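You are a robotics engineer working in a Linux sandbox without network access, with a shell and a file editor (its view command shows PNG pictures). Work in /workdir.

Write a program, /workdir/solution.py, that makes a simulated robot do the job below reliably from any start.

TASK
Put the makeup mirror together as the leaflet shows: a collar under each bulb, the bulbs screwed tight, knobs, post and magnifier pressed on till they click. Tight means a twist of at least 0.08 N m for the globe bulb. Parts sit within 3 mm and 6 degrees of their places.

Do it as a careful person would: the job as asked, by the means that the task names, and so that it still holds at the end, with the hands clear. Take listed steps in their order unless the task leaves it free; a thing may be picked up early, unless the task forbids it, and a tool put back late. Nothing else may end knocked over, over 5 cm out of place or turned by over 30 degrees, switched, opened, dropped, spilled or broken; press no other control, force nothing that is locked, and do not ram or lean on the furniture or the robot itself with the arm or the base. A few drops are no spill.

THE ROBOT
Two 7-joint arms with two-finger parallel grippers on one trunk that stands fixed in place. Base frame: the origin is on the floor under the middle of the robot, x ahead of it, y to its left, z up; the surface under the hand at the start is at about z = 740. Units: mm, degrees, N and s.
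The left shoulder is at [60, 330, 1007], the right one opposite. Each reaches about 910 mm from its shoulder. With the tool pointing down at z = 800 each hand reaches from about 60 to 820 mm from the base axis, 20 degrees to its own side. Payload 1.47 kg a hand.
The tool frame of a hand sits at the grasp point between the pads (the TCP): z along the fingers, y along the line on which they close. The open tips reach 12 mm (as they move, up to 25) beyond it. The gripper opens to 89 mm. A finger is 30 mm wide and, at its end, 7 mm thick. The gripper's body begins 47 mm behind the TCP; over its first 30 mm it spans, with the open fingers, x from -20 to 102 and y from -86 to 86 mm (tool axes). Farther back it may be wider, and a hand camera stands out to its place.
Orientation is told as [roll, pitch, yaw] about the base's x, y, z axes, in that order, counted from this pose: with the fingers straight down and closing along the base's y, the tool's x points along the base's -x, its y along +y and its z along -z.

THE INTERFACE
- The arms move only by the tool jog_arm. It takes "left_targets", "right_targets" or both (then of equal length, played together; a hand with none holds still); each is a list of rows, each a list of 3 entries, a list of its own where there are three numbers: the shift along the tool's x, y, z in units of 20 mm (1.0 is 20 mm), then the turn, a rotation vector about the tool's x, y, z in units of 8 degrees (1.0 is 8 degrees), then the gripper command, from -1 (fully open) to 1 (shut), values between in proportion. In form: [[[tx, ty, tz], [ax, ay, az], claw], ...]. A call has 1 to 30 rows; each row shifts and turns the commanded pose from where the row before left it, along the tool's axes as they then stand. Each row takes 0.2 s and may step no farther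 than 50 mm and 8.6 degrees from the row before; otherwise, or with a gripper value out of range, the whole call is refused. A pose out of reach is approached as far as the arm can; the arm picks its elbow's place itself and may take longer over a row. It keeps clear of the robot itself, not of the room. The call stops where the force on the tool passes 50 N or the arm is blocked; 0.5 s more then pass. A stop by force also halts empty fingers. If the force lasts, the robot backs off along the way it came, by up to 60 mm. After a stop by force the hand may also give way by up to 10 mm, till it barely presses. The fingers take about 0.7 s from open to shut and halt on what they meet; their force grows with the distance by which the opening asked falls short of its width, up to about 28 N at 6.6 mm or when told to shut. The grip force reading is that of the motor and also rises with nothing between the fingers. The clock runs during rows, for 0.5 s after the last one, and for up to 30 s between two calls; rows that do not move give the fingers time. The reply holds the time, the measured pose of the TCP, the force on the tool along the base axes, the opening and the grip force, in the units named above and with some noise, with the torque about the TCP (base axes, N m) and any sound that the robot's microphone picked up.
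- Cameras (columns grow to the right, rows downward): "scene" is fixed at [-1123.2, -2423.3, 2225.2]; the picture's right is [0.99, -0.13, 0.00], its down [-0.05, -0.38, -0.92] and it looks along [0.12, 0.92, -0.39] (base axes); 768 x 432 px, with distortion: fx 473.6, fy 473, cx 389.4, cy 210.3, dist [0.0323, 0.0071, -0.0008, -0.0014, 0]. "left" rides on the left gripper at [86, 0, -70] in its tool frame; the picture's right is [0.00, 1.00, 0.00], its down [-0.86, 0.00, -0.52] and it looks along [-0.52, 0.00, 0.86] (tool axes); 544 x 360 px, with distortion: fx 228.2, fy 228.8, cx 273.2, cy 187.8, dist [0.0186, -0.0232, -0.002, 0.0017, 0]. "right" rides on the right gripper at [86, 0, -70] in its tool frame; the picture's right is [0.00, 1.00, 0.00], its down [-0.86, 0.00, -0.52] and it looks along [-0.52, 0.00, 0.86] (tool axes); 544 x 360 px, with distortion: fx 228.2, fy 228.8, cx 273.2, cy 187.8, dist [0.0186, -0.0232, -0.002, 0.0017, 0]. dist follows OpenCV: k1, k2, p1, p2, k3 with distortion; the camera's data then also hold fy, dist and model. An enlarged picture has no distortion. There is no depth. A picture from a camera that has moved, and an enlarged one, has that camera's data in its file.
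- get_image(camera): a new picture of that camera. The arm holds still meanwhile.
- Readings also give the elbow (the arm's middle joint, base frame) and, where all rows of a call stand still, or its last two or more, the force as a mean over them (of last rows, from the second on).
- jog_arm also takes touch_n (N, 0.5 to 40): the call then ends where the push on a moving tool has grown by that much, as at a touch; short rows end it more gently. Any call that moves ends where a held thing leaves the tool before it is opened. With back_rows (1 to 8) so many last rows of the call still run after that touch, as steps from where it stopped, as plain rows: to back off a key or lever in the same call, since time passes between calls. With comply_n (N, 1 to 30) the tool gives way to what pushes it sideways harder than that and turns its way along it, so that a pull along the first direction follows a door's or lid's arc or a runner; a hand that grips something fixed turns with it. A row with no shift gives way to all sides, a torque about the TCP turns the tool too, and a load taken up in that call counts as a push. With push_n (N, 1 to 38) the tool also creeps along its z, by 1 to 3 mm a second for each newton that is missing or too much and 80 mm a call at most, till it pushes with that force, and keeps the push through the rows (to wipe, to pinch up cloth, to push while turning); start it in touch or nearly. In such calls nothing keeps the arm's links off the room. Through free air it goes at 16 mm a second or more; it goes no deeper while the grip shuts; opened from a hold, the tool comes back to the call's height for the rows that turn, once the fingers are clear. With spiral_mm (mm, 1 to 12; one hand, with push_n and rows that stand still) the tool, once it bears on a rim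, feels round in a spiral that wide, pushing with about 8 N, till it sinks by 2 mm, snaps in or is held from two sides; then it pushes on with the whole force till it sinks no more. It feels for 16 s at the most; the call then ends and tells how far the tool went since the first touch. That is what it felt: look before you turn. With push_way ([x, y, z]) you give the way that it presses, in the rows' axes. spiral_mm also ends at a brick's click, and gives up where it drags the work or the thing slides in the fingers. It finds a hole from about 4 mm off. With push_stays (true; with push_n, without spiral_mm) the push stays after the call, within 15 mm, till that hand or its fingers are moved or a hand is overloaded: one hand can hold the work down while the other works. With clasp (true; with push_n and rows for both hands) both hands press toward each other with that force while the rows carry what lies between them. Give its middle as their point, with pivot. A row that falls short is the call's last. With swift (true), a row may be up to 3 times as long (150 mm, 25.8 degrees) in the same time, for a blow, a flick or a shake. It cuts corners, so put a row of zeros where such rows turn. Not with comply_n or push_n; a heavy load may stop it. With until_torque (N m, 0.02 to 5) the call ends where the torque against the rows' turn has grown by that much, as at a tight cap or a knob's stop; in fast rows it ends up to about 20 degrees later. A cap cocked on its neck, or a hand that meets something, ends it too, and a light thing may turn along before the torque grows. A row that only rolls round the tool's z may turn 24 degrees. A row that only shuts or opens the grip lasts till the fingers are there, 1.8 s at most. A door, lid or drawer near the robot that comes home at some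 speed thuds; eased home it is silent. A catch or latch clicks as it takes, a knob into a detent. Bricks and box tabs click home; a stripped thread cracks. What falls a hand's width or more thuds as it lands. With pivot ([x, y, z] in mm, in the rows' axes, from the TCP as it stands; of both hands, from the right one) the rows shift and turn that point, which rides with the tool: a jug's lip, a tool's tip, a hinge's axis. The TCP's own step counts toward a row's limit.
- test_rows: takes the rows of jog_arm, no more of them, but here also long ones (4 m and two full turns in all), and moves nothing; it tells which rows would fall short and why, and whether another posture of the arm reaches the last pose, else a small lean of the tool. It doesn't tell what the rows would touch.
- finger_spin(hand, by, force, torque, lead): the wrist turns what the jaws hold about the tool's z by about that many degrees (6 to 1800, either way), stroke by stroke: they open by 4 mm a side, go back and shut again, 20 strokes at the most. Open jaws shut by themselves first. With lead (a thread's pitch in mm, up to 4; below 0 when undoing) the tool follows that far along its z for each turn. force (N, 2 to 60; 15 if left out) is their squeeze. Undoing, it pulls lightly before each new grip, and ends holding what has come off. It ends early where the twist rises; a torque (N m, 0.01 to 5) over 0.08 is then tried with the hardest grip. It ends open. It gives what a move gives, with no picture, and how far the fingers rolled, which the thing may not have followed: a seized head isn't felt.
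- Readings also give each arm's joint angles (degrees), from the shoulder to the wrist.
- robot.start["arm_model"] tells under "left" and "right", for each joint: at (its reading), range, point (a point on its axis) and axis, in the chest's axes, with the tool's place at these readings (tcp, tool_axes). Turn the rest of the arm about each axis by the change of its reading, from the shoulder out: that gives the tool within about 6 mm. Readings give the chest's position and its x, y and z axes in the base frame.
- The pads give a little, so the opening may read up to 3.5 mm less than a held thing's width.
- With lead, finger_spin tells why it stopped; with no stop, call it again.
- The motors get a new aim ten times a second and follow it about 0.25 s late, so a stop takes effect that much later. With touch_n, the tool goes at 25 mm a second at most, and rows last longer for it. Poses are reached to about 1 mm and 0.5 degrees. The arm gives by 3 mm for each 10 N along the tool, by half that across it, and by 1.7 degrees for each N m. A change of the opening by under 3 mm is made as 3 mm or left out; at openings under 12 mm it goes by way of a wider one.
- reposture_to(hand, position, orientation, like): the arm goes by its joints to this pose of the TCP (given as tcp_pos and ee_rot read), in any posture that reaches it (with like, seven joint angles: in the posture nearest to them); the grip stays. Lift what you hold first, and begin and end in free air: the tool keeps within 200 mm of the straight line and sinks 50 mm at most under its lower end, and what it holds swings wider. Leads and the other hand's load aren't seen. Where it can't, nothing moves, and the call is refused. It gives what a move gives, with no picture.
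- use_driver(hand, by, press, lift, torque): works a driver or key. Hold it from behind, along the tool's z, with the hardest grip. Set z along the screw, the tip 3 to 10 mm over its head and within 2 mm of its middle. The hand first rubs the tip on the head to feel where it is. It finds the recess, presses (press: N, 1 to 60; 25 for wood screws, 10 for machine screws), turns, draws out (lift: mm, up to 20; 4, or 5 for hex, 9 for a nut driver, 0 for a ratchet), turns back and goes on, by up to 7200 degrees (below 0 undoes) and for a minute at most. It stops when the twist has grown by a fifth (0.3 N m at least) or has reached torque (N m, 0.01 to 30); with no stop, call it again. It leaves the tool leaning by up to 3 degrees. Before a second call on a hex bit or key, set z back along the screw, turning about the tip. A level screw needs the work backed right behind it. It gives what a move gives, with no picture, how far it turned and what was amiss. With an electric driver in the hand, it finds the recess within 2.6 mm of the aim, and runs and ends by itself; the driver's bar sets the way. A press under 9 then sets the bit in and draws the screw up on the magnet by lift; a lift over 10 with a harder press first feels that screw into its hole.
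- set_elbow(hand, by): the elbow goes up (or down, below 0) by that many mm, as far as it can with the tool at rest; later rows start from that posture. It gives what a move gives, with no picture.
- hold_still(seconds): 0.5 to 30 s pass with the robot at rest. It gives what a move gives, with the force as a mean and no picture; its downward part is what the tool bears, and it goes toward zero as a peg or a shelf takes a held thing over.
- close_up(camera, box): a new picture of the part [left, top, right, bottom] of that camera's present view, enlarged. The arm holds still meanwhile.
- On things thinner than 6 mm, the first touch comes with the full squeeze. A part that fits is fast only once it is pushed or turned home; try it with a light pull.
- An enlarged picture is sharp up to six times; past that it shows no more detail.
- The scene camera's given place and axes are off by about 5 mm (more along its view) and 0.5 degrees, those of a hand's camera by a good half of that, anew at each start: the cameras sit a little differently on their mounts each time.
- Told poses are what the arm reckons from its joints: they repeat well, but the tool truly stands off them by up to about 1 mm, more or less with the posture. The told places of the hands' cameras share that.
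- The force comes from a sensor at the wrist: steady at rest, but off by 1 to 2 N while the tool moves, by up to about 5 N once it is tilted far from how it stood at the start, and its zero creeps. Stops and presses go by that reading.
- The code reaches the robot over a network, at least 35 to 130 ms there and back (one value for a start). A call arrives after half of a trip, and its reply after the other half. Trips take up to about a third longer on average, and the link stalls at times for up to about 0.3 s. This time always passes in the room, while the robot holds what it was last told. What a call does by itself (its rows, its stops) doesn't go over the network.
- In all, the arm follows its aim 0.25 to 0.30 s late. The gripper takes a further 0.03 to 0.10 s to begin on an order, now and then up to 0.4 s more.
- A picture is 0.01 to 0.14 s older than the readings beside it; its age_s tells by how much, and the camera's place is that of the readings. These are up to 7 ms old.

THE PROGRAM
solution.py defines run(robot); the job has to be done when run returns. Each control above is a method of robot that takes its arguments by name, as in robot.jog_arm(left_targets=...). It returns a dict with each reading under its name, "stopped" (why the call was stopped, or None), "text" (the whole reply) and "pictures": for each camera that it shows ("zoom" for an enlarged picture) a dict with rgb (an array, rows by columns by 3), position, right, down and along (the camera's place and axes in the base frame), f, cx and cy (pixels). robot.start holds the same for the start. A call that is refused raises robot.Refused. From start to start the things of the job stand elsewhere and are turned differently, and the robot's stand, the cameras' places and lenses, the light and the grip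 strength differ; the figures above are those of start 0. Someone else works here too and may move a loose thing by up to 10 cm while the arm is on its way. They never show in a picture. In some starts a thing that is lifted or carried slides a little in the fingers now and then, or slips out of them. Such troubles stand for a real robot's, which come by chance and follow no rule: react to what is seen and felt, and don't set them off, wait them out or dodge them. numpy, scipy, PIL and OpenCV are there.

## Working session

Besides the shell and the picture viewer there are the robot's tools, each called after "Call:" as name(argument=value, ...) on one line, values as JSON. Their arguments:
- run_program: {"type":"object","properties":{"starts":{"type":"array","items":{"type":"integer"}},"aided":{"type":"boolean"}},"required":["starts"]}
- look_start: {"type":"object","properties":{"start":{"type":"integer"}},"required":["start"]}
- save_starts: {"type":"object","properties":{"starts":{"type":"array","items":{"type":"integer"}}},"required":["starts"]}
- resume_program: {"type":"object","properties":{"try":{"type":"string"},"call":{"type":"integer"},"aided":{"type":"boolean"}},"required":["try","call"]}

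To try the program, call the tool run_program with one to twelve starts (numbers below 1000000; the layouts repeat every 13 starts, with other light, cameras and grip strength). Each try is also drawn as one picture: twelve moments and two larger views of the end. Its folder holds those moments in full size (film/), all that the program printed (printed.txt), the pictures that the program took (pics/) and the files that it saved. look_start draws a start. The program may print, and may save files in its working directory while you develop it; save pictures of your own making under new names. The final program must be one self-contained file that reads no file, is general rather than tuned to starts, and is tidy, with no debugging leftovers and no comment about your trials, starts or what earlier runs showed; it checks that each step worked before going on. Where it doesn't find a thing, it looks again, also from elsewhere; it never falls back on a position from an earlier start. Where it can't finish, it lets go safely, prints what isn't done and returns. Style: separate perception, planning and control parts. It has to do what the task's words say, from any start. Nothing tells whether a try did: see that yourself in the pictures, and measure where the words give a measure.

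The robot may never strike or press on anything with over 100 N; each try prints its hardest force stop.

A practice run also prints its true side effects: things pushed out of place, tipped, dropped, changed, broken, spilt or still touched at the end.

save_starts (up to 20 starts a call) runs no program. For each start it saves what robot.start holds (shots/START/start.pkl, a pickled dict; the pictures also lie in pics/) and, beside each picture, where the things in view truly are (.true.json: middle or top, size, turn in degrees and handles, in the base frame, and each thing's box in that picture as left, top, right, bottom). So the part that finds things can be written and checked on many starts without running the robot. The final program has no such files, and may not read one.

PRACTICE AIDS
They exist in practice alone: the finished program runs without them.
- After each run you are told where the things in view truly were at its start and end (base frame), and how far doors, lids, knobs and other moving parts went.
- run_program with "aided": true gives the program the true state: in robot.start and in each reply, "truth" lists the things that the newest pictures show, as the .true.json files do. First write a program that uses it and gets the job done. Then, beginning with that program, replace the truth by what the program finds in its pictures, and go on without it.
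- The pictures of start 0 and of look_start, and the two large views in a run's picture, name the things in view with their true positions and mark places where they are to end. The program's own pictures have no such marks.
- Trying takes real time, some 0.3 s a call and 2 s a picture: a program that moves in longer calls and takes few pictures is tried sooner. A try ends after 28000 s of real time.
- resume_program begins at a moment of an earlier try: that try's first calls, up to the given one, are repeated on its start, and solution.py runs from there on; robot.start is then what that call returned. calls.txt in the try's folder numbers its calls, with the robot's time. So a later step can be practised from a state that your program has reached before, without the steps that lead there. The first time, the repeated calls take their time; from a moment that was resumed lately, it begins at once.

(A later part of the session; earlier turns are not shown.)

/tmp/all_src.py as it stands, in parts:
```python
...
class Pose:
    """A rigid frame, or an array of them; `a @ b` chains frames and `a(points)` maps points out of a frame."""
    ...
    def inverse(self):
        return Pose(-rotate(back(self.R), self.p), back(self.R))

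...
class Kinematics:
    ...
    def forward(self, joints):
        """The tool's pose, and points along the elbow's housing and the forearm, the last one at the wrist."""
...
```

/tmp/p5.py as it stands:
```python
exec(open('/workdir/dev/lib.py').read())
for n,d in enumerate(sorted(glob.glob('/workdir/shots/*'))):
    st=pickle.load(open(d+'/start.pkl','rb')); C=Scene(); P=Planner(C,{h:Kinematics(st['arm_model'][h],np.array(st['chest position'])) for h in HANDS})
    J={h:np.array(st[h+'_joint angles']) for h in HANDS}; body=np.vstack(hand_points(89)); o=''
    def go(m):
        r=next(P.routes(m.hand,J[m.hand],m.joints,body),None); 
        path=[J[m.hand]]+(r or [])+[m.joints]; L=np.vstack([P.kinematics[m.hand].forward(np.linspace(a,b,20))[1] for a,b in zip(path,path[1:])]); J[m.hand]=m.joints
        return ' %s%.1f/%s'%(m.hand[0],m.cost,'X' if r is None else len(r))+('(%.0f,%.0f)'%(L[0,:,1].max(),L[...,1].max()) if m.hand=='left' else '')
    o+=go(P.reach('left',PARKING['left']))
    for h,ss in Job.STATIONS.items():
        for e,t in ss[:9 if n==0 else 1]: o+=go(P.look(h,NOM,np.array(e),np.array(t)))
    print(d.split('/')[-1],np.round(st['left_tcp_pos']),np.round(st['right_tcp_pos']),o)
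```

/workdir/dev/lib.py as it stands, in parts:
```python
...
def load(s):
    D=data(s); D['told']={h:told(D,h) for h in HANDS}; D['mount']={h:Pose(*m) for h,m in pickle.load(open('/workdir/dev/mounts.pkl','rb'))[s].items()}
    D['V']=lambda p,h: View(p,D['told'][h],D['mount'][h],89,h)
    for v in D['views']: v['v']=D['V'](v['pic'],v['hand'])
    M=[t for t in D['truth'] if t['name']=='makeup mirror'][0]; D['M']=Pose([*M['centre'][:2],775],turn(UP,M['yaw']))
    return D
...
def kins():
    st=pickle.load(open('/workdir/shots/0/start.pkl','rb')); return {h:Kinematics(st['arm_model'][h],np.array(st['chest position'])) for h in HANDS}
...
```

```bash
cd /workdir; cat dev/src/40_arm.py dev/src/42_job.py | head -c 29000
```

```text
# ------------------------------------------------------------------- control

class Trouble(Exception):
    """A step that didn't turn out as planned."""


class Refusal(Trouble):
    """A call that the robot didn't accept."""


def expect(condition, complaint):
    if not condition:
        raise Trouble(complaint)


class Body:
    """The robot, its latest readings and the number of clicks that it has heard."""

    def __init__(self, robot):
        self.robot, self.readings, self.clicks = robot, robot.start, 0

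    def call(self, control, **arguments):
        try:
            reply = getattr(self.robot, control)(**arguments)
        except self.robot.Refused as refusal:
            raise Refusal(refusal) from refusal
        if 'left_tcp_pos' in reply:
            self.readings = reply
        heard = ' '.join(line for line in reply['text'].splitlines() if line.startswith('heard'))
        self.clicks += 'snap' in heard or 'click' in heard
        if heard: note('  HEARD', heard)  # DBG
        if reply.get('stopped') and not any(w in reply['stopped'] for w in ('changed by as much', 'torque grew')): note('  STOPPED', control, reply['stopped'][:200])  # DBG
        self.calls = getattr(self, 'calls', 0) + 1  # DBG
        if 'truth' in reply: self.truth = reply['truth']  # DBG
        return reply


@dataclass
class Load:
    """A part in the hand, where it sits there, and how it was taken."""
    thing: Thing
    grip: Pose
    take: Move


class Arm:
    """One arm with its gripper."""

    def __init__(self, body, hand, planner):
        self.body, self.hand, self.planner = body, hand, planner
        self.claw, self.load = -1., None

    def reading(self, name):
        return np.array(self.body.readings[f'{self.hand}_{name}'], float)

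    @property
    def tool(self):
        turned = Rotation.from_euler('xyz', self.reading('ee_rot'), degrees=True)
        return Pose(self.reading('tcp_pos'), turned.as_matrix() @ TOOL_DOWN)

    @property
    def opening(self):
        return float(self.reading('gripper_width'))

    @property
    def part(self):
        return self.tool @ self.load.grip

    def held(self, tool):
        """What the hand holds, as a list of (shape, pose), with the hand at this pose."""
        return [(self.load.thing.kind.shape, tool @ self.load.grip)] if self.load else []

    def send(self, rows, **options):
        """Play rows; tells why they were stopped, if they were."""
        for i in range(0, len(rows), 30):
            stopped = self.body.call('jog_arm', **{f'{self.hand}_targets': rows[i:i + 30]}, **options)['stopped']
            if stopped:
                return stopped
        return None

    def stay(self, rows, **options):
        return self.send([[[0, 0, 0], [0, 0, 0], self.claw]] * rows, **options)

    def jog(self, *path, step=20., **options):
        """Go in straight lines through these poses."""
        rows, here = [], self.tool
        for pose in path:
            way = here.inverse() @ pose
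            spin = Rotation.from_matrix(way.R).as_rotvec(degrees=True)
            count = max(1, math.ceil(np.linalg.norm(way.p) / step), math.ceil(np.linalg.norm(spin) / 8.3))
            for i in range(count):
                shift = Rotation.from_rotvec(-spin * i / count, degrees=True).apply(way.p / count)
                rows.append([(shift / 20).tolist(), (spin / count / 8).tolist(), self.claw])
            here = pose
        return self.send(rows, **options)

    def set_opening(self, opening):
        claw = float(np.clip(1 - 2 * opening / OPEN, -1, 1))
        if claw != self.claw:
            self.claw = claw
            self.stay(1)

    def settle(self, tool, tolerance, point=(0, 0, 20)):
        """Correct the pose till a point of the hand is within the tolerance of where it should be."""
        for _ in range(3):
            error = np.linalg.norm((self.tool(point) - tool(point)) * [1, 1, 0.5])
            if error < tolerance and self.tool.gap(tool)[1] < 1:
                return
            expect(error < 6 and not self.jog(tool), 'the hand does not get to its place')

    def feel(self, *path, force=3., step=1.5):
        """Go slowly through these poses; True if a touch ends that early."""
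        return bool(self.jog(*path, step=step, touch_n=force))

    def lower(self, *path):
        """Go through these poses, where nothing should be in the way."""
        for _ in range(3):
            if not self.feel(*path, force=4.5, step=4.):
                return
            path = [pose for pose in path[:-1] if pose.p[2] < self.tool.p[2]] + [path[-1]]
        raise Trouble('something is in the way')

    def push(self, force, way, idle):
        """Press along a direction while giving way sideways; `idle` is the force that is read in free air."""
        way = unit(way)
        self.stay(6, push_n=float(np.clip(force - idle @ way, 1, 38)), push_way=(self.tool.R.T @ way).tolist(),
                  comply_n=float(2 + np.linalg.norm(np.cross(idle, way))))
        note('  push', force, self.tool.p, self.reading('ee_rot'), 'F', self.reading('contact_force'), 'idle', idle)  # DBG

    def rise(self, height=HOVER):
        self.jog(self.tool.shifted(height * UP))

    @contextmanager
    def retreating(self, opening=None):
        """Whatever happens in the block, the hand rises after it, having first opened if that is asked."""
        level = self.tool.p[2]
        try:
            yield
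        finally:
            if opening:
                self.set_opening(opening)
            self.rise(level - self.tool.p[2])

    def outline(self):
        """Points on the hand and on what it holds."""
        points = list(hand_points(round(self.opening)))
        if self.load:
            points.append(self.load.grip(self.load.thing.kind.shape.skin(5)))
        return np.vstack(points)

    def reposture(self, tool, joints, halvings=4):
        """Move by the joints, in shorter steps where the robot refuses a long one; False if that doesn't help."""
        angles = Rotation.from_matrix(tool.R @ TOOL_DOWN).as_euler('xyz', degrees=True)
        try:
            reply = self.body.call('reposture_to', hand=self.hand, position=tool.p.tolist(),
                                   orientation=angles.tolist(), like=joints.tolist())
        except Refusal:
            note('  REFUSED', halvings, tool.p, self.reading('joint angles'), joints)  # DBG
            middle = (self.reading('joint angles') + joints) / 2
            return (halvings > 0 and self.reposture(self.pose_at(middle), middle, halvings - 1) and
                    self.reposture(tool, joints, halvings - 1))
        expect(not reply['stopped'], 'the arm was stopped on its way')
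        return True

    def pose_at(self, joints):
        return self.planner.kinematics[self.hand].forward(joints)[0]

    def travel(self, tool, joints):
        """Go to a pose and posture by a free way."""
        for attempt in range(8):
            routes = self.planner.routes(self.hand, self.reading('joint angles'), joints, self.outline())
            via = next(islice(routes, attempt, None), None)
            expect(via is not None, 'there is no free way')
            if all(self.reposture(self.pose_at(stop), stop) for stop in via) and self.reposture(tool, joints):
                self.body.call('hold_still', seconds=0.5)
                note('  travel', self.hand, len(via), tool.p, 'err', self.tool.gap(tool)[0], np.abs(self.reading('joint angles') - joints).max(), joints.round())  # DBG
                return
        raise Trouble('the arm finds no way')


class Eye:
    """The camera on one hand."""
    FINGER_BOXES = ([130, 215, 250, 295], [297, 215, 417, 295])

    def __init__(self, arm):
        self.arm = arm
        if 'arm_model' not in arm.body.robot.start: arm.body.robot.start.setdefault('pictures', {})[arm.hand] = self.take('get_image')  # DBG
        picture = arm.body.robot.start['pictures'][arm.hand]
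        self.told = self.mount = arm.tool.inverse() @ camera_pose(picture)
        self.lens, self.certainty = self.view(picture), 0.

    def take(self, control, **arguments):
        pictures = self.arm.body.call(control, camera=self.arm.hand, **arguments)['pictures']
        return pictures['zoom' if arguments else self.arm.hand]

    def view(self, picture):
        return View(picture, self.told, self.mount, self.arm.opening, self.arm.hand)

    def outlook(self, tool):
        """A view that tells what a picture would show with the hand at this pose."""
        return self.lens.placed(tool, self.mount, self.arm.opening)

    def calibrate(self):
        """Measure how the camera sits on the hand, unless that is known well. The fingers must be wide open."""
        if self.certainty < 0.6:
            fit = find_mount([self.view(self.take('close_up', box=box)) for box in self.FINGER_BOXES])
            note('calibrate', self.arm.hand, fit.score, fit.pose.p)  # DBG
            if fit.score > max(self.certainty, 0.3):
                self.mount, self.certainty = fit.pose, fit.score

    def zoom(self, point, radius):
        """An enlarged view of what lies within the radius of a point."""
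        outlook = self.outlook(self.arm.tool)
        size = np.array([outlook.width, outlook.height])
        pixel = outlook.project(point)
        half = np.clip(radius * outlook.scale(point), 30, 170) * size / size[1]
        middle = np.clip(pixel, half, size - half)
        return self.view(self.take('close_up', box=np.r_[middle - half, middle + half].round().astype(int).tolist()))


class Job:
    """Works through the seats in the leaflet's order, and looks afresh whenever a step goes wrong."""
    STATIONS = {'right': [((x, y, 1060), (x, y, 745)) for x, y in
                          ((400, -430), (560, -430), (720, -430), (720, -130), (560, -130), (400, -130))],
                'left': [((x, 130, 1060), (x, 130, 745)) for x in (400, 560, 720)] +
                        [((x, 200, 1080), (x + 15, 400, 745)) for x in (700, 570, 420)]}
    STATION_SHIFTS = ((0, 0, 0), (-45, -50, 0), (25, 45, -20), (-30, 40, 20))
    PATIENCE = 5

    def __init__(self, robot):
        start = robot.start
        if 'arm_model' not in start: start = dict(start, arm_model=pickle.load(open('/workdir/shots/0/start.pkl', 'rb'))['arm_model'])  # DBG
        self.body, self.scene = Body(robot), Scene()
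        chest = np.array(start['chest position'])
        self.planner = Planner(self.scene, {hand: Kinematics(start['arm_model'][hand], chest) for hand in HANDS})
        self.arms = {hand: Arm(self.body, hand, self.planner) for hand in HANDS}
        self.eyes = {hand: Eye(arm) for hand, arm in self.arms.items()}
        self.surveys, self.stale, self.last_move = 0, True, None

    def run(self):
        while seat := self.next_seat():
            self.last_move = None
            note('== call', self.body.__dict__.get('calls', 0), seat.kind.name, seat.at, 'survey' if self.stale else 'secure' if seat.thing else 'bring')  # DBG
            try:
                if self.stale:
                    self.survey()
                elif seat.thing:
                    self.secure(seat)
                else:
                    self.bring(seat)
            except Exception as trouble:
                if not isinstance(trouble, Trouble): import traceback; note('CRASH', traceback.format_exc())  # DBG
                print(f'{seat.kind.name}: {trouble}')
                note('TROUBLE', trouble); self.nt = getattr(self, 'nt', 0) + 1  # DBG
                pickle.dump(dict(room=self.scene.room[::1].astype(np.int16), table=(self.scene.table.low, self.scene.table.high), poses={k: (getattr(self.scene, k).p, getattr(self.scene, k).R) for k in ('mat', 'mirror', 'tray', 'holder') if getattr(self.scene, k)}, things=[(t.kind.name, t.pose.p, t.pose.R) for t in self.scene.things], joints={h: a.reading('joint angles') for h, a in self.arms.items()}, move=self.last_move and (self.last_move.hand, self.last_move.tool.p, self.last_move.tool.R, self.last_move.joints)), open(f'trouble{self.nt}.pkl', 'wb'))  # DBG
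                if self.nt >= 8: print('DEV STOP'); return  # DBG
                seat.setbacks += 1
                self.recover()
        self.finish()

    def next_seat(self):
        """The earliest step that can still be done; within a step, the seats far from the arms come first."""
        def order(seat):
            shoulders = [kinematics.shoulder for kinematics in self.planner.kinematics.values()]
            reach = np.linalg.norm(self.scene.place(seat).p - shoulders, axis=1).min() if self.scene.mirror else 0
            return LEAFLET_ORDER.index(seat.kind), seat.thing is None, int(seat.setbacks), -reach

        if self.scene.mirror is None and self.surveys >= self.PATIENCE:
            return None
        return min((seat for seat in self.scene.seats if not seat.done and seat.setbacks < self.PATIENCE and
                    (seat.below is None or seat.below.done)), key=order, default=None)

    def recover(self):
        """Put down what is held, and distrust what was known of the table."""
        self.stale = True
        if self.last_move:
            self.planner.failures.append((self.last_move.hand, self.last_move.tool))
        for arm in self.arms.values():
            with suppress(Trouble):
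                if arm.tool.p[2] < FACE_Z + 100:
                    arm.rise(40)
                if arm.load:
                    self.let_go(arm)

    def finish(self):
        for hand in HANDS:
            with suppress(Trouble):
                self.park(hand)
        undone = Counter(seat.kind.name for seat in self.scene.seats if not seat.done)
        if undone:
            print('Not done:', ', '.join(f'{count} x {name}' for name, count in undone.items()))
        else:
            print('The mirror is put together.')

    # Moving about and looking

    def park(self, hand):
        arm = self.arms[hand]
        if arm.tool.gap(PARKING[hand])[0] > 10:
            move = self.planner.reach(hand, PARKING[hand])
            arm.travel(move.tool, move.joints)

    def go(self, move, height=HOVER):
        """Bring a hand over the pose of a move, with the other hand out of the way."""
        expect(move and np.isfinite(move.cost), 'no way was found to get at it')
        self.park(HANDS[move.hand == 'left'])
        arm, self.last_move = self.arms[move.hand], move
        arm.travel(move.tool.shifted(height * UP), move.joints)
        if not arm.load:
            arm.set_opening(move.opening)
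        return arm, self.eyes[move.hand]

    def survey(self):
        """Look over the whole table, each time from somewhat different stations."""
        shift, pictures = np.array(self.STATION_SHIFTS[self.surveys % len(self.STATION_SHIFTS)]), []
        self.surveys += 1
        for hand, stations in self.STATIONS.items():
            eye = self.eyes[hand]
            for place, target in stations:
                with suppress(Trouble):
                    self.go(self.planner.look(hand, eye.mount, place + shift, target + shift * [1, 1, 0]), 0)
                    pictures.append((eye, eye.take('get_image')))
                    eye.calibrate()
        expect(pictures, 'the hands cannot look over the table')
        if not self.scene.mirror and self.scene.find_mirror(Survey([eye.view(picture) for eye, picture in pictures])):
            for hand in HANDS:
                with suppress(Trouble):
                    self.true_up(hand)
        survey = Survey([eye.view(picture) for eye, picture in pictures])
        pickle.dump([(v.hand, v.rgb, v.tool.p, v.tool.R, v.camera.p, v.camera.R, v.focal, v.centre, v.dist) for v in survey.views], open(f'survey{self.surveys}.pkl', 'wb'))  # DBG
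        pickle.dump({h: (e.told.p, e.told.R, e.mount.p, e.mount.R) for h, e in self.eyes.items()}, open('mounts.pkl', 'wb'))  # DBG
        expect(self.scene.update(survey, self.look_closer), 'the mirror was not found')
        note('survey: mirror', self.scene.mirror.p, 'missing', {k.name: self.scene.missing(k) for k in LEAFLET_ORDER if self.scene.missing(k)})  # DBG
        self.stale = False

    def true_up(self, hand):
        """Refine the tilt of a hand's camera by spinning the hand over the nearest socket."""
        shoulder, eye, views = self.planner.kinematics[hand].shoulder, self.eyes[hand], []
        socket = min((self.scene.mirror @ Pose(at) for at in SOCKETS), key=lambda s: np.linalg.norm(s.p - shoulder))
        for heading in -80, 0, 80:
            self.go(self.planner.reach(hand, Pose(socket.p + 190 * UP, turn(UP, heading) @ FORWARD)), 0)
            views.append(eye.zoom(socket(SOCKET.middle), 25))
        eye.mount = true_mount(views, socket)

    def look_closer(self, point):
        """An enlarged view of a point, if a hand can get one."""
        moves = [self.planner.look(hand, eye.mount, point + [x, y, 250], point) for hand, eye in self.eyes.items()
                 for x, y in ((0, 0), (-90, -math.copysign(110, point[1])))]
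        with suppress(Trouble):
            return [self.go(min(moves, key=lambda move: move.cost), 0)[1].zoom(point, 50)]
        return []

    def sight(self, seat, arm):
        """The exact place of a seat, seen from where the hand hovers or, if need be, from beside that."""
        scene, eye, hover = self.scene, self.eyes[arm.hand], arm.tool

        def marks_from(tool):
            return scene.marks_in_sight(seat, eye.outlook(tool), arm.held(tool))

        def doubt(tool):
            return -min(0.75, sum(share for _, at, share in marks_from(tool) if not at[:2].any()))

        for tool in sorted(self.planner.sidesteps(hover, arm.outline()), key=doubt)[:3]:
            if tool is not hover or arm.tool.gap(hover)[0] > 5:
                arm.jog(tool)
            marks = marks_from(arm.tool)
            views = [eye.zoom(scene.place(seat)(at + shape.middle), shape.radius + 12) for shape, at, _ in marks]
            if place := marks and scene.sight(seat, marks, views, arm.held(arm.tool)):
                return place
        raise Trouble('the seat is not where it was')

    # Carrying

    def bring(self, seat):
        """Carry a part to its seat, or to a place from which it can be taken better."""
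        scene = self.scene
        things = scene.loose(seat.kind)
        expect(things, 'none was found')
        strays = [thing for thing in things if np.linalg.norm((thing.waist - scene.place(seat).p)[:2]) < 40]
        leg = self.planner.carry(seat.kind, scene.place(seat), strays or things)
        if leg.take: note(' plan', leg.take.hand, leg.cost, 'final' if leg.final else 'STAGE', leg.thing.waist, angle(leg.thing.pose.axis, UP), 'tilt', angle(leg.take.tool.axis, -UP), angle(leg.put.tool.axis, -UP), 'grip', leg.grip([0, 0, seat.kind.waist]), 'open', leg.take.opening)  # DBG
        if arm := self.take(leg):
            self.deliver(seat, arm, leg)
        else:
            seat.setbacks += 0.25

    def deliver(self, seat, arm, leg):
        """Put the held part where the plan says, and plan anew if it sits otherwise in the hand."""
        for attempt in range(5):
            self.go(leg.put)
            self.check_grip(arm, trust=0 if attempt else 0.04)
            place = self.sight(seat, arm) if leg.final else leg.goal
            distance, turned = aligned(leg.put.tool, arm.load.grip, place).gap(leg.put.tool)
            if turned > 6 or distance > 8:
                leg = self.planner.carry_on(leg.thing, arm.hand, arm.load.grip, self.scene.place(seat))
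                note(' replan', distance, turned, leg.cost, leg.final)  # DBG
            elif not leg.final:
                seat.setbacks += 0.5
                self.put_down(arm, leg)
                return
            elif self.insert(arm, leg, place, attempt):
                seat.thing = self.release(arm, leg.put.opening)
                felt = place.inverse()(seat.thing.pose.p)[2]
                seat.done = min(felt, self.inspect(seat, arm, place)) < 1 and seat.kind is COLLARS
                return
        raise Trouble('it does not go into its seat')

    def take(self, leg):
        """Pick a part up; gives the arm, or None if the part lies so differently that the plan is void."""
        arm, eye = self.go(leg.take)
        thing, kind = leg.thing, leg.thing.kind
        fit = self.scene.recognise(kind, thing.waist[:2], [eye.zoom(thing.waist, 0.8 * kind.width + 18)], thing)
        note('  take', fit.score, fit.share, fit.pose.p - thing.pose.p, angle(fit.pose.axis, thing.pose.axis), fit.pose([0, 0, kind.waist]))  # DBG
        if fit.score < Scene.FOUND:
            self.scene.forget(thing)
            raise Trouble('it is not where it was seen')
        thing.pose, tool = fit.pose, aligned(leg.take.tool, leg.grip, fit.pose)
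        distance, turned = tool.gap(leg.take.tool)
        if distance > 5 or turned > 10:
            return None
        with arm.retreating():
            arm.lower(tool.shifted(20 * approach(tool)), tool.shifted(8 * approach(tool)))
            arm.settle(tool.shifted(8 * approach(tool)), 0.7)
            arm.feel(tool)
            expect(arm.tool.gap(tool)[0] < 2.5, 'the fingers do not get round it')
            arm.set_opening(0)
            note('  shut', arm.opening, arm.tool.p - tool.p, arm.reading('contact_force'))  # DBG
            if not -4 < arm.opening - span(kind, leg.grip) < 2.5:
                arm.set_opening(leg.take.opening)
                raise Trouble('the fingers did not take it properly')
            grip = arm.tool.inverse() @ thing.pose
            arm.load = Load(thing, grip.shifted([0, leg.grip.p[1] - grip.p[1], 0]), replace(leg.take, tool=tool))
            self.scene.forget(thing)
        return arm

    def check_grip(self, arm, trust):
        """Make sure that the part is still in the hand, and measure how it sits there."""
        load, eye = arm.load, self.eyes[arm.hand]
        kind = load.thing.kind
        expect(arm.opening > 3, 'it slipped out of the fingers')
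        view = eye.zoom(arm.part([0, 0, kind.shape.high / 2]), max(kind.shape.radius, kind.shape.high / 2) + 10)
        fit = find_grip(kind, load.grip, view.placed(Pose(), eye.mount, arm.opening), trust)
        expect(fit.score > 0.3, 'it cannot be made out in the hand')
        load.grip = fit.pose

    def insert(self, arm, leg, place, attempt):
        """Lower the held part into its seat, feeling round the aim if need be; False if it doesn't go in."""
        kind, grip = leg.thing.kind, arm.load.grip

        def over(height, offset):
            return aligned(leg.put.tool, grip, place.shifted(offset + height * place.axis))

        def height():
            return (arm.part.p - place.p) @ place.axis

        offsets = [np.zeros(3)] + [(0.9 + 0.3 * attempt) * leaning(90, 45 * attempt + a) for a in range(0, 360, 90)]
        arm.jog(over(HOVER, 0))
        arm.lower(over(kind.meets + 4, 0))
        for offset in offsets:
            arm.settle(over(kind.meets + 2, offset), 0.6, grip.p)
            idle = arm.reading('contact_force')
            note('  aim', offset, 'err', arm.part.p - over(kind.meets + 2, offset)(grip.p))  # DBG
            arm.feel(over(-1, offset))
            note('  felt', height(), arm.part.p - place.p)  # DBG
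            before = np.inf
            while kind.holds - 0.5 < height() < before - 0.7:
                before = height()
                arm.push(7, -place.axis, idle)
                note('  pushed', height(), arm.part.p - place.p)  # DBG
            expect(arm.opening > 3, 'it slipped out of the fingers')
            if height() < max(kind.holds + 1, kind.meets / 2):
                return True
            arm.rise(kind.meets + 3 - height())
        arm.rise(HOVER - kind.meets)
        return False

    def release(self, arm, opening):
        """Open the fingers and draw the hand back; gives the thing, which is part of the scene again."""
        thing = Thing(arm.load.thing.kind, arm.part)
        arm.set_opening(opening)
        arm.load = None
        self.scene.things.append(thing)
        arm.jog(arm.tool.shifted(20 * approach(arm.tool)), arm.tool.shifted(HOVER * UP), step=10)
        return thing

    def put_down(self, arm, leg):
        """Lower the held part till it touches the table, and leave it there."""
        tool = aligned(leg.put.tool, arm.load.grip, leg.goal)
        arm.feel(tool.shifted(12 * UP), force=4.5, step=4)
        arm.feel(tool.shifted(-3 * UP))
        self.release(arm, leg.put.opening)

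    def let_go(self, arm):
        """Get rid of a held part gently: on a free spot, else where it came from, else right below."""
        thing, grip, take = arm.load.thing, arm.load.grip, arm.load.take
        arm.stay(2)
        if arm.opening < 3:
            arm.load = None
            return None
        for leg in self.planner.set_down(thing, arm.hand, grip), Leg(goal=thing.pose, put=take):
            with suppress(Trouble):
                self.go(leg.put)
                return self.put_down(arm, leg)
        arm.feel(arm.tool.shifted((TABLE_Z - arm.part.p[2]) * UP), step=3)
        self.release(arm, take.opening)

    # Making fast

    def inspect(self, seat, arm, place=None):
        """See that a part stands in its seat, unless it is hidden; gives its height over its final place."""
        scene, thing = self.scene, seat.thing
        place = place or scene.place(seat)
        fit = scene.seated(seat, place, self.eyes[arm.hand].zoom(thing.waist, seat.kind.shape.radius + 20))
        local = place.inverse() @ fit.pose
        note('  inspect', seat.kind.name, fit.score, fit.share, local.p, angle(local.axis, UP))  # DBG
        if fit.share > 0.35:
            thing.pose = scene.place(seat) @ local
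            if fit.score < Scene.FOUND or not scene.stands_in(thing, seat):
                scene.forget(thing)
                raise Trouble('it does not stand in its seat')
        return scene.place(seat).inverse()(thing.pose.p)[2]

    def secure(self, seat):
        if seat.kind is BULBS:
            self.screw(seat)
        else:
            self.press(seat)
        seat.done, seat.thing.pose = True, self.scene.place(seat)

    def press(self, seat):
        """Press a part home with the tips of the shut fingers, harder and harder till it clicks."""
        move = self.planner.press(seat.thing)
        arm, _ = self.go(move)
        self.inspect(seat, arm)
        clicks, down = self.body.clicks, -self.scene.mirror.axis
        with arm.retreating():
            arm.lower(move.tool.shifted(6 * UP))
            idle = arm.reading('contact_force')
            expect(arm.feel(move.tool.shifted(-6 * UP)), 'it is not there to be pressed')
            note('  press touch', arm.tool.p - move.tool.p, angle(move.tool.axis, -UP))  # DBG
            for force in (10,) if seat.kind is COLLARS else (15, 27, 38):
                if self.body.clicks == clicks:
                    arm.push(force, down, idle)
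            if self.body.clicks == clicks and seat.kind is not COLLARS:
                arm.rise(3)
                arm.feel(arm.tool.shifted(22 * down), force=40, step=0.8)
        if self.body.clicks == clicks:
            expect(self.inspect(seat, arm) < 1.8, 'it does not go home')

    def screw(self, seat):
        """Screw a bulb in, stroke by stroke, till it is tight."""
        move, stroke = self.planner.screw(seat.thing, self.scene.place(seat))
        note(' screw plan', move.hand, move.cost, stroke, angle(move.tool.axis, -UP) if move.hand else 0)  # DBG
        arm, _ = self.go(move)
        grip = move.tool.inverse() @ self.scene.place(seat)
        height = max(self.inspect(seat, arm), 0)
        place, total = self.scene.place(seat), 0

        def at(turned, height):
            return place.shifted(height * place.axis) @ Pose(R=turn(UP, -turned)) @ grip.inverse()

        with arm.retreating(move.opening):
            arm.lower(at(0, height))
            for _ in range(math.ceil(BULB_TURNS * 360 / stroke)):
                arm.settle(at(0, height), 0.7, grip([0, 0, BULBS.waist]))
                idle = arm.reading('ft_torque')
                arm.set_opening(0)
                expect(-4 < arm.opening - BULBS.width < 2.5, 'the fingers did not take it properly')
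                f0 = arm.reading('contact_force')  # DBG
                angles = np.linspace(0, stroke, math.ceil(stroke / 7.6) + 1)
                stopped = arm.jog(*(at(a, height - BULB_LEAD * a / 360) for a in angles[1:]), until_torque=1.2 * TIGHT)
                turned = arm.tool.gap(at(0, height))[1]
                note('  stroke', turned, height, f0, arm.reading('contact_force'), arm.reading('ft_torque') - idle, arm.opening, bool(stopped))  # DBG
                total += turned
                if stopped and self.tighten(arm, place, idle):
                    break
                height = max(height - BULB_LEAD * turned / 360, 0)
                arm.set_opening(move.opening)
                arm.jog(*(at(a, height) for a in 
```

```bash
cd /workdir; cat dev/src/40_arm.py dev/src/42_job.py | tail -c +28900; cat dev/src/24_scene.py
```

```text
0, 0)
                arm.set_opening(move.opening)
                arm.jog(*(at(a, height) for a in angles[1:][angles[1:] < turned - 1][::-1]), at(0, height))
            else:
                raise Trouble('it does not get tight')
        expect(self.inspect(seat, arm) < 2.5 or total > 2.5 * 360, 'it is stuck before it is home')

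    @staticmethod
    def tighten(arm, place, idle):
        """Turn on degree by degree; True once the bulb resists with well over the twist that is asked for."""
        for step in range(35):
            arm.jog(arm.tool.turned(turn(place.axis, -1), place.p))
            twist = (arm.reading('ft_torque') - idle) @ place.axis
            note('  tighten', twist, arm.reading('contact_force'))  # DBG
            if twist > 3 * TIGHT or (step > 1 and twist < TIGHT / 2):
                break
        return twist > 3 * TIGHT


def run(robot):
    Job(robot).run()
class Scene:
    """What is known of the table: the room, the mirror, its seats and the parts."""
    GRID = Grid(2.5, *ROOM)
    COARSE = (3, 2, 1.5, 1, .6, .6)
    FOUND, SURE = 0.4, 0.5     # the least score at which a fit is believed: from near by, and from afar
    WALL_Z, CLUTTER_Z, SIDE_Z = 3000., 1010., 800.

    def __init__(self):
        self.mat = self.table = self.open = self.mirror = self.tray = self.holder = self.survey = None
        self.things, self.seats = [], []
        for kind in LEAFLET_ORDER:
            for at in np.array(kind.seats, float):
                below = [seat for seat in self.seats if (seat.at[:2] == at[:2]).all()]
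                self.seats.append(Seat(kind, at, *below))
        x, y = np.moveaxis(self.GRID.xy, -1, 0)
        self.room = np.select([y > 450, x > 760], [self.WALL_Z, self.CLUTTER_Z], 850.).astype(np.float32)

    def update(self, survey, look_closer):
        """Take in a new survey; False if it doesn't show the mirror. `look_closer` gives close views of a point."""
        self.survey = survey
        if self.mat is None:
            self.map_room()
        if not self.find_mirror(survey):
            return False
        self.find_stands()
        self.find_things(look_closer)
        self.survey = None
        return True

    def find_mirror(self, survey):
        """Move the mirror to where a survey shows it; False if it doesn't."""
        rough = survey.find('pink', FRAME, FACE_Z, range(0, 360, 3), 15, GLASS)
        outline = Group([(FRAME, (0, 0, 0))] + self.landmarks())
        fit = fit_contour(survey.views, outline, rough.pose, (6, 6, .7), .7, self.COARSE, spacing=1.5, spin=4)
        note('find_mirror', rough.score, fit.score, fit.pose.p)  # DBG
        if rough.score < 0.2 or fit.score < 0.15:
            return False
        self.shift_mirror(fit.pose)
        return True

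    def refined(self, shape, fit):
        return fit_contour(self.survey.views, shape, fit.pose, (6, 6, .1), .01, self.COARSE, spacing=1, spin=4).pose

    def map_room(self):
        """Find the mat, the table's edges, the wall at its left one and the tall things behind the mat."""
        survey, grid = self.survey, self.survey.grid
        self.mat = self.refined(MAT, survey.find('wood', MAT, MAT_Z, range(-130, -49, 2), 25, sign=-1))
        local = self.mat.inverse()(grid.at(0))
        wood = grid.opened(survey.share('wood', TABLE_Z) > 0.3, 12)
        top = local[wood]
        self.table = Box(np.percentile(top, 0.1, axis=0), np.percentile(top, 99.9, axis=0))
        hidden = (local[..., 1] > MAT.high[1]) & ~wood
        tall = ndimage.binary_dilation(grid.opened(hidden, 45), iterations=10, mask=hidden)
        self.open = self.table.covers(local, 5) & ~tall
        cells = self.GRID.at(0)
        along = self.mat.inverse()(cells)[..., 0]
        self.room = np.select([along < self.table.low[0] + 15, tall[grid.index(cells)], along > self.table.high[0]],
                              [self.WALL_Z, self.CLUTTER_Z, self.SIDE_Z], TABLE_Z).astype(np.float32)

    def find_stands(self):
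        """Find the bulbs' tray and the post's holder."""
        survey, cells = self.survey, self.survey.grid.at(0)
        free = self.open & ~FRAME.covers(self.mirror.inverse()(cells), 2)
        self.tray = self.refined(TRAY, survey.find('dark', TRAY, TRAY_Z, range(0, 180, 3), 12, where=free))
        free &= ~TRAY.covers(self.tray.inverse()(cells), 15) & MAT.covers(self.mat.inverse()(cells), 60)
        spots = [np.r_[xy, HOLDER_Z] for xy in survey.peaks(survey.blobs('dark', HOLDER_Z, 22, free), 0.01, 8)]
        fits = [locate(HOLDER, [Pose(spot, self.mat.R)], survey.showing(spot), 20, (3, 3, .1), .01, 2)
                for spot in spots if survey.showing(spot)]
        self.holder = max(fits, key=lambda fit: fit.evidence, default=Fit(None, 0)).pose
        note('holder', [(round(float(f.score), 2), f.points, f.pose.p[:2].round()) for f in fits])  # DBG

    def find_things(self, look_closer):
        """Keep the parts that are fast in the mirror or still in their places, and search for the others."""
        for thing in list(self.things):
            seat = self.seat_of(thing)
            if not (seat and seat.done) or (thing.kind is COLLARS and not self.covered(seat)):
                views, screens = self.survey.showing(thing.waist), self.screens(thing.waist, thing)
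                fit = fit_contour(views, thing.kind.shape, thing.pose, 1, 3, (1, .6, .4), screens, 1.2)
                if fit.score < (0.3 if seat else self.FOUND):
                    note('forget', thing.kind.name, thing.pose.p, fit.score)  # DBG
                    self.forget(thing)
        for kind in COLLARS, POSTS, BULBS, MAGNIFIERS, KNOBS:
            if self.missing(kind):
                self.search(kind, look_closer)

    def search(self, kind, look_closer):
        """Go through the places where a missing part may lie, with a closer look at the doubtful ones."""
        survey, looks = self.survey, self.missing(kind) + 3
        for xy in survey.candidates(kind, self.floor(survey.grid.at(0)), self.vacant(kind)):
            views = survey.showing(np.r_[xy, FACE_Z])[:5]
            if views and self.wanted(kind, xy):
                fit = self.recognise(kind, xy, views)
                found = fit.score > self.SURE and len(views) > 1
                note('cand', kind.name, xy, len(views), fit.score, fit.pose.p, angle(fit.pose.axis, UP))  # DBG
                if not found and looks and (close := look_closer(np.r_[xy, FACE_Z - 10])):
                    fit, looks = self.recognise(kind, xy, close + views[:2]), looks - 1
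                    found = fit.score > self.FOUND + 0.05
                    note('cand close', kind.name, xy, len(views), fit.score, fit.pose.p, angle(fit.pose.axis, UP))  # DBG
                if found and self.wanted(kind, fit.pose([0, 0, kind.waist])):
                    self.add(Thing(kind, fit.pose))

    def wanted(self, kind, xy):
        return self.missing(kind) and self.vacant(kind)[self.survey.grid.index(xy)]

    def recognise(self, kind, xy, views, known=None):
        """Fit a part of this kind near a place, in whichever way it rests there."""
        floor = self.floor(np.array([[*xy, 0]]))[0]
        screens = self.screens(np.r_[xy, floor], known)
        ways = [[resting(kind, np.r_[xy, floor + height], leaning(tilt, heading))
                 for heading in range(0, 360 if tilt else 1, 15)] for tilt, height in kind.rests + kind.perches]
        ways += [[self.place(seat).shifted(kind.holds * share * UP) for share in (0, 1)] for seat in self.seats
                 if seat.kind is kind and np.linalg.norm(self.place(seat).p[:2] - xy) < 20]
        fit = max((locate(kind.shape, guesses, views, 0.35 * kind.width, (5, 5, 3), 10, screens=screens, few=3)
                   for guesses in ways), key=lambda f: f.evidence)
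        if known:
            same = locate(kind.shape, [known.pose], views, 6, (3, 3, 1), 5, screens=screens)
            fit = same if same.evidence > 0.9 * fit.evidence else fit
        return self.rested(kind, fit, views, screens)

    def rested(self, kind, fit, views, screens):
        """A fit that is near to a way of resting on the flat is held to that, if the views agree."""
        waist, axis = fit.pose([0, 0, kind.waist]), fit.pose.axis
        (floor, under_foot), ray = self.floor(np.array([waist, fit.pose.p])), views[0].camera.p - waist
        for tilt, height in kind.rests:
            propped = 0 < tilt < 90 and floor != under_foot
            if abs(angle(axis, UP) - tilt) < 10 and abs(floor + height - waist[2]) < 4 and not propped:
                pose = resting(kind, waist + ray * (floor + height - waist[2]) / ray[2],
                               leaning(tilt, math.degrees(math.atan2(axis[1], axis[0]))))
                flat = fit_contour(views, kind.shape, pose, (2, 2, .15), 2 if tilt else .1, NARROWING[2:], screens, 1.2)
                if flat.score > fit.score - 0.08 or waist[2] < floor + height - 0.5:
                    return replace(flat, score=max(flat.score, fit.score))
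        return fit

    def marks_in_sight(self, seat, view, held):
        """The landmarks nearest to a seat that a view would show: (shape, offset from the seat, share in sight)."""
        marks = []
        for shape, at in sorted(self.landmarks(), key=lambda mark: np.linalg.norm(np.subtract(mark[1], seat.at)))[:5]:
            pose = self.mirror @ Pose(at)
            share = Outline(view, shape, pose, 2, self.beside([pose.p]) + held).share
            marks += [(shape, np.subtract(at, seat.at), share)] if share > 0.45 else []
        return marks[:3]

    def beside(self, spots):
        """The parts and fittings that stand near these spots, but on none of them."""
        return [(shape, pose) for shape, pose in self.solids() if isinstance(shape, Turned) and
                4 < np.linalg.norm((pose.p - spots)[:, :2], axis=1).min() < 130]

    def sight(self, seat, marks, views, held):
        """The exact place of a seat, from close views of these landmarks; the mirror is moved to agree."""
        place, group = self.place(seat), Group([mark[:2] for mark in marks])
        screens = self.beside([place(at) for _, at, _ in marks]) + held
        fit = fit_contour(views, group, place, (3, 3, .6), .3, NARROWING, screens, 1.2, 1.5)
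        for i in range(len(views)):
            other = locate(group, [place], views[i:] + views[:i], 9, (3, 3, .6), .3, 1.5, screens)
            fit = max(fit, other, key=lambda f: f.evidence)
        nearest = fit_contour(views[:1], Group([marks[0][:2]]), fit.pose, (1, 1, .05), .05, (.6, .4, .3, .3), screens)
        note('  sight', [round(m[2], 2) for m in marks], fit.score, fit.pose.p - place.p, 'own', nearest.score, nearest.pose.p - fit.pose.p, nearest.pose.p)  # DBG
        if min(fit.score, nearest.score) < self.FOUND:
            return None
        spin = Rotation.from_matrix(fit.pose.R @ place.R.T).as_rotvec()[2]
        self.shift_mirror(self.mirror.turned(about(2, spin), place.p).shifted((nearest.pose.p - place.p) * [1, 1, 0]))
        return nearest.pose

    def seated(self, seat, place, view):
        """Fit the part that should stand in a seat, at any height at which it may do so."""
        screens = self.screens(place.p, seat.thing)
        fits = [fit_contour([view], seat.kind.shape, place.shifted(height * place.axis), (.5, .5, 3), 3,
                            (1.5, 1, .6, .4, .3), screens, 1.2) for height in np.arange(0, seat.kind.holds + 2, 2.5)]
        return max(fits, key=lambda fit: fit.evidence)

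    def vacant(self, kind):
        """The cells where a part of this kind that isn't known yet may lie."""
        free, xy = self.open.copy(), self.survey.grid.xy
        bases = [seat.below.thing for seat in self.seats if seat.kind is kind and seat.below]
        spots = [(thing.waist, 0.55 * thing.kind.width + 4) for thing in self.things if thing not in bases]
        if kind is KNOBS:
            spots += [(self.mirror(at), 15) for at in SOCKETS + [POST_HOLE]]
            spots += [(self.holder.p, 24)] if self.holder else []
        for point, radius in spots:
            free &= np.linalg.norm(xy - point[:2], axis=-1) > radius
        return free

    def add(self, thing):
        """Take a part into the scene; if it stands in a seat, say so."""
        self.things.append(thing)
        for seat in self.seats:
            if seat.kind is thing.kind and not seat.thing and self.stands_in(thing, seat):
                seat.thing = thing

    def stands_in(self, thing, seat):
        local = self.place(seat).inverse() @ thing.pose
        return (math.hypot(*local.p[:2]) < 3 and -4 < local.p[2] < thing.kind.holds + 4 and
                angle(local.axis, UP) < (15 if thing.kind is BULBS else 8))

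    def forget(self, thing):
        self.things.remove(thing)
        seat = self.seat_of(thing)
        if seat:
            seat.thing, seat.done = None, False

    def missing(self, kind):
        return len(kind.seats) - sum(thing.kind is kind for thing in self.things)

    def loose(self, kind):
        return [thing for thing in self.things if thing.kind is kind and not self.seat_of(thing)]

    def covered(self, seat):
        return any(other.below is seat and other.thing for other in self.seats)

    def seat_of(self, thing):
        return next((seat for seat in self.seats if seat.thing is thing), None)

    def place(self, seat):
        return self.mirror @ Pose(seat.at)

    def shift_mirror(self, mirror):
        for seat in self.seats:
            if seat.thing:
                seat.thing.pose = mirror @ self.mirror.inverse() @ seat.thing.pose
        self.mirror = mirror

    def landmarks(self):
        """The uppermost shape at each station of the mirror, with its offset in the mirror's frame."""
        marks = {tuple(at[:2]): (shape, np.array(at)) for shape, at in FITTINGS + [(HOLE, POST_HOLE)]}
        for seat in self.seats:
            if seat.done:
                marks[tuple(seat.at[:2])] = (seat.kind.shape, seat.at)
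        return list(marks.values())

    def furniture(self):
        return [(box, pose) for box, pose in ((MAT, self.mat), (TRAY, self.tray), (FRAME, self.mirror)) if pose]

    def floor(self, points):
        """The height of what a part would rest on at these points."""
        z = np.full(points.shape[:-1], TABLE_Z)
        for box, pose in self.furniture():
            z[box.covers(pose.inverse()(points))] = pose.p[2]
        if self.holder:
            z[np.linalg.norm((points - self.holder.p)[..., :2], axis=-1) < 7] = HOLDER_Z - 10
        return z

    def solids(self, without=None):
        """Everything that stands on the table, as (shape, pose)."""
        solids = self.furniture() + [(t.kind.shape, t.pose) for t in self.things if t is not without]
        solids += [(HOLDER, self.holder)] if self.holder else []
        return solids + [(shape, self.mirror @ Pose(at)) for shape, at in FITTINGS if self.mirror]

    def screens(self, point, without=None):
        """What may hide a thing at this point from a camera."""
        return [(shape, pose) for shape, pose in self.solids(without) if shape is not MAT and
                (shape.covers(pose.inverse()(point), 60) if isinstance(shape, Box) else
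                 np.linalg.norm(pose.p - point) < 100)]
```

```bash
cd /workdir; ls runs/015_start55 runs/015_start60; grep -n "TROUBLE\|STOPPED" runs/015_start55/log.txt runs/015_start60/log.txt | cut -c1-260; cat > /tmp/w1.py <<'E'
exec(open('/workdir/dev/lib.py').read())
K=kins()['left']
for f in sorted(glob.glob('/workdir/runs/015_start*/trouble*.pkl')):
    d=pickle.load(open(f,'rb'))
    if 'mat' not in d['poses']: continue
    mat=Pose(*d['poses']['mat']); L=K.forward(d['joints']['left'])[1]
    print(f.split('/')[-2:],(mat.inverse()(L)[:,0]-d['table'][0][0]).round(), 'shoulder',(mat.inverse()(K.shoulder)[0]-d['table'][0][0]).round())
E
python3 /tmp/w1.py
```

```text
runs/015_start55:
calls.txt
film
film.png
log.txt
mounts.pkl
pics
printed.txt
solution.py
survey1.pkl
survey2.pkl
survey3.pkl
trouble1.pkl
trouble2.pkl

runs/015_start60:
calls.txt
film
film.png
log.txt
mounts.pkl
pics
printed.txt
solution.py
survey1.pkl
survey2.pkl
trouble1.pkl
trouble2.pkl
runs/015_start55/log.txt:81:[ 710] TROUBLE it is not where it was seen
runs/015_start55/log.txt:291:[3204]   STOPPED reposture_to stopped (left hand): the arm was blocked (forearm on something outside); the commanded pose is now the measured one
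runs/015_start55/log.txt:292:[3204] TROUBLE the arm was stopped on its way
runs/015_start60/log.txt:281:[2919]   STOPPED reposture_to stopped (left hand): the arm was blocked; the commanded pose is now the measured one
runs/015_start60/log.txt:282:[2919] TROUBLE the arm was stopped on its way
runs/015_start60/log.txt:469:[4824] TROUBLE the arm finds no way
['015_start55', 'trouble1.pkl'] [ 82. 163. 145. 193. 240.] shoulder 192.0
['015_start55', 'trouble2.pkl'] [ 50. 117.  90. 194. 298.] shoulder 192.0
['015_start57', 'trouble1.pkl'] [197. 281. 270. 284. 298.] shoulder 248.0
['015_start57', 'trouble2.pkl'] [233. 310. 315. 362. 409.] shoulder 248.0
['015_start57', 'trouble3.pkl'] [206. 284. 293. 322. 350.] shoulder 248.0
['015_start57', 'trouble4.pkl'] [265. 344. 353. 359. 364.] shoulder 248.0
['015_start60', 'trouble1.pkl'] [ 68. 138. 132. 225. 317.] shoulder 205.0
['015_start60', 'trouble2.pkl'] [150. 231. 230. 262. 294.] shoulder 205.0
['015_start64', 'trouble1.pkl'] [134. 218. 208. 203. 199.] shoulder 163.0
['015_start64', 'trouble2.pkl'] [109. 194. 172. 184. 197.] shoulder 163.0
```

```bash
cd /workdir; python3 /tmp/p5.py 2>&1 | cut -c1-220 | head -40
```

```text
0 [ 439.  146. 1022.] [ 416. -203. 1017.]  l0.1/0(408,435) r1.5/0 r0.1/0 r0.1/0 r0.1/0 r0.2/0 r0.3/0 l0.5/0(341,363) l0.6/0(363,363) l0.1/X(347,370) l0.8/0(330,333) l0.5/X(333,385) l0.3/0(365,365)
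1 [ 434.  163. 1040.] [ 423. -187. 1040.]  l0.1/0(422,445) r1.5/0 l0.5/0(341,363)
10 [ 398.  236. 1083.] [ 442. -137. 1051.]  l0.1/0(515,517) r1.5/0 l0.5/0(341,363)
1001 [ 447.  119. 1042.] [ 440. -215. 1070.]  l0.1/0(386,419) r1.5/0 l0.5/0(341,363)
1014 [ 386.   64. 1072.] [ 372. -274. 1092.]  l0.1/0(383,411) r1.5/0 l0.5/0(341,363)
1027 [ 445.  126. 1036.] [ 415. -205. 1078.]  l0.1/0(394,429) r1.5/0 l0.5/0(341,363)
1040 [ 454.   92. 1016.] [ 381. -262. 1098.]  l0.1/1(367,367) r1.5/0 l0.5/0(341,363)
1053 [ 448.  114. 1042.] [ 438. -306. 1032.]  l0.1/0(381,412) r1.5/0 l0.5/0(341,363)
1066 [ 449.  113. 1008.] [ 309. -644. 1048.]  l0.1/0(379,411) r1.5/0 l0.5/0(341,363)
1079 [ 374.  116. 1066.] [ 310. -644. 1048.]  l0.1/0(429,445) r1.5/0 l0.5/0(341,363)
1092 [ 379.   99. 1097.] [ 433. -313. 1028.]  l0.1/0(414,438) r1.5/0 l0.5/0(341,363)
11 [ 430.  170. 1023.] [ 448. -119. 1056.]  l0.1/0(406,418) r1.5/0 l0.5/0(341,363)
1105 [ 370.  130. 1086.] [ 434. -311. 1049.]  l0.1/0(430,440) r1.5/0 l0.5/0(341,363)
1118 [ 448.  115. 1014.] [ 429. -319. 1062.]  l0.1/0(380,411) r1.5/0 l0.5/0(341,363)
1131 [ 370.  128. 1086.] [ 408. -296. 1029.]  l0.1/0(428,438) r1.5/0 l0.5/0(341,363)
1144 [447. 122. 998.] [ 309. -644. 1100.]  l0.1/0(385,417) r1.5/0 l0.5/0(341,363)
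1157 [ 386.   66. 1074.] [ 442. -284. 1001.]  l0.1/0(384,412) r1.5/0 l0.5/0(341,363)
1170 [ 455.   86. 1023.] [ 580. -316. 1010.]  l0.1/1(364,367) r1.5/1 l0.5/0(341,363)
1183 [ 448.  116. 1051.] [ 385. -257. 1058.]  l0.1/0(382,412) r1.5/0 l0.5/0(341,363)
1196 [ 452.  101. 1030.] [ 516. -325.  995.]  l0.1/0(371,396) r1.5/0 l0.5/0(341,363)
12 [ 568.   84. 1041.] [ 433. -408. 1099.]  l0.1/0(358,366) r1.4/0 l0.5/0(341,363)
1209 [ 447.  120. 1021.] [ 408. -218. 1092.]  l0.1/0(385,419) r1.5/0 l0.5/0(341,363)
1222 [ 442.  139. 1035.] [ 406. -223. 1082.]  l0.1/0(403,433) r1.5/0 l0.5/0(341,363)
1235 [ 447.  121. 1053.] [ 392. -246. 1078.]  l0.1/0(387,420) r1.5/0 l0.5/0(341,363)
1248 [ 454.   88. 1034.] [ 418. -263. 1077.]  l0.1/1(367,367) r1.5/0 l0.5/0(341,363)
2 [ 432.  167. 1000.] [ 424. -186. 1026.]  l0.1/0(424,445) r1.5/0 l0.5/0(341,363)
3 [ 452.  100. 1026.] [ 446. -242. 1016.]  l0.1/0(372,403) r1.5/0 l0.5/0(341,363)
4 [ 435.  159. 1016.] [ 455. -244. 1014.]  l0.1/0(418,442) r1.5/0 l0.5/0(341,363)
5 [ 359.  157. 1099.] [ 330. -625. 1048.]  l0.1/0(456,461) r1.5/0 l0.5/0(341,363)
6 [ 433.  163. 1003.] [ 430. -173. 1077.]  l0.1/0(421,443) r1.5/0 l0.5/0(341,363)
7 [ 411.  213. 1096.] [ 444. -132. 1042.]  l0.1/0(493,502) r1.5/0 l0.5/0(341,363)
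8 [ 372.  120. 1092.] [ 430. -303. 1049.]  l0.1/0(422,435) r1.5/0 l0.5/0(341,363)
9 [ 459.   56. 1020.] [ 468. -345. 1029.]  l0.1/1(351,366) r1.5/0 l0.5/0(341,363)
```

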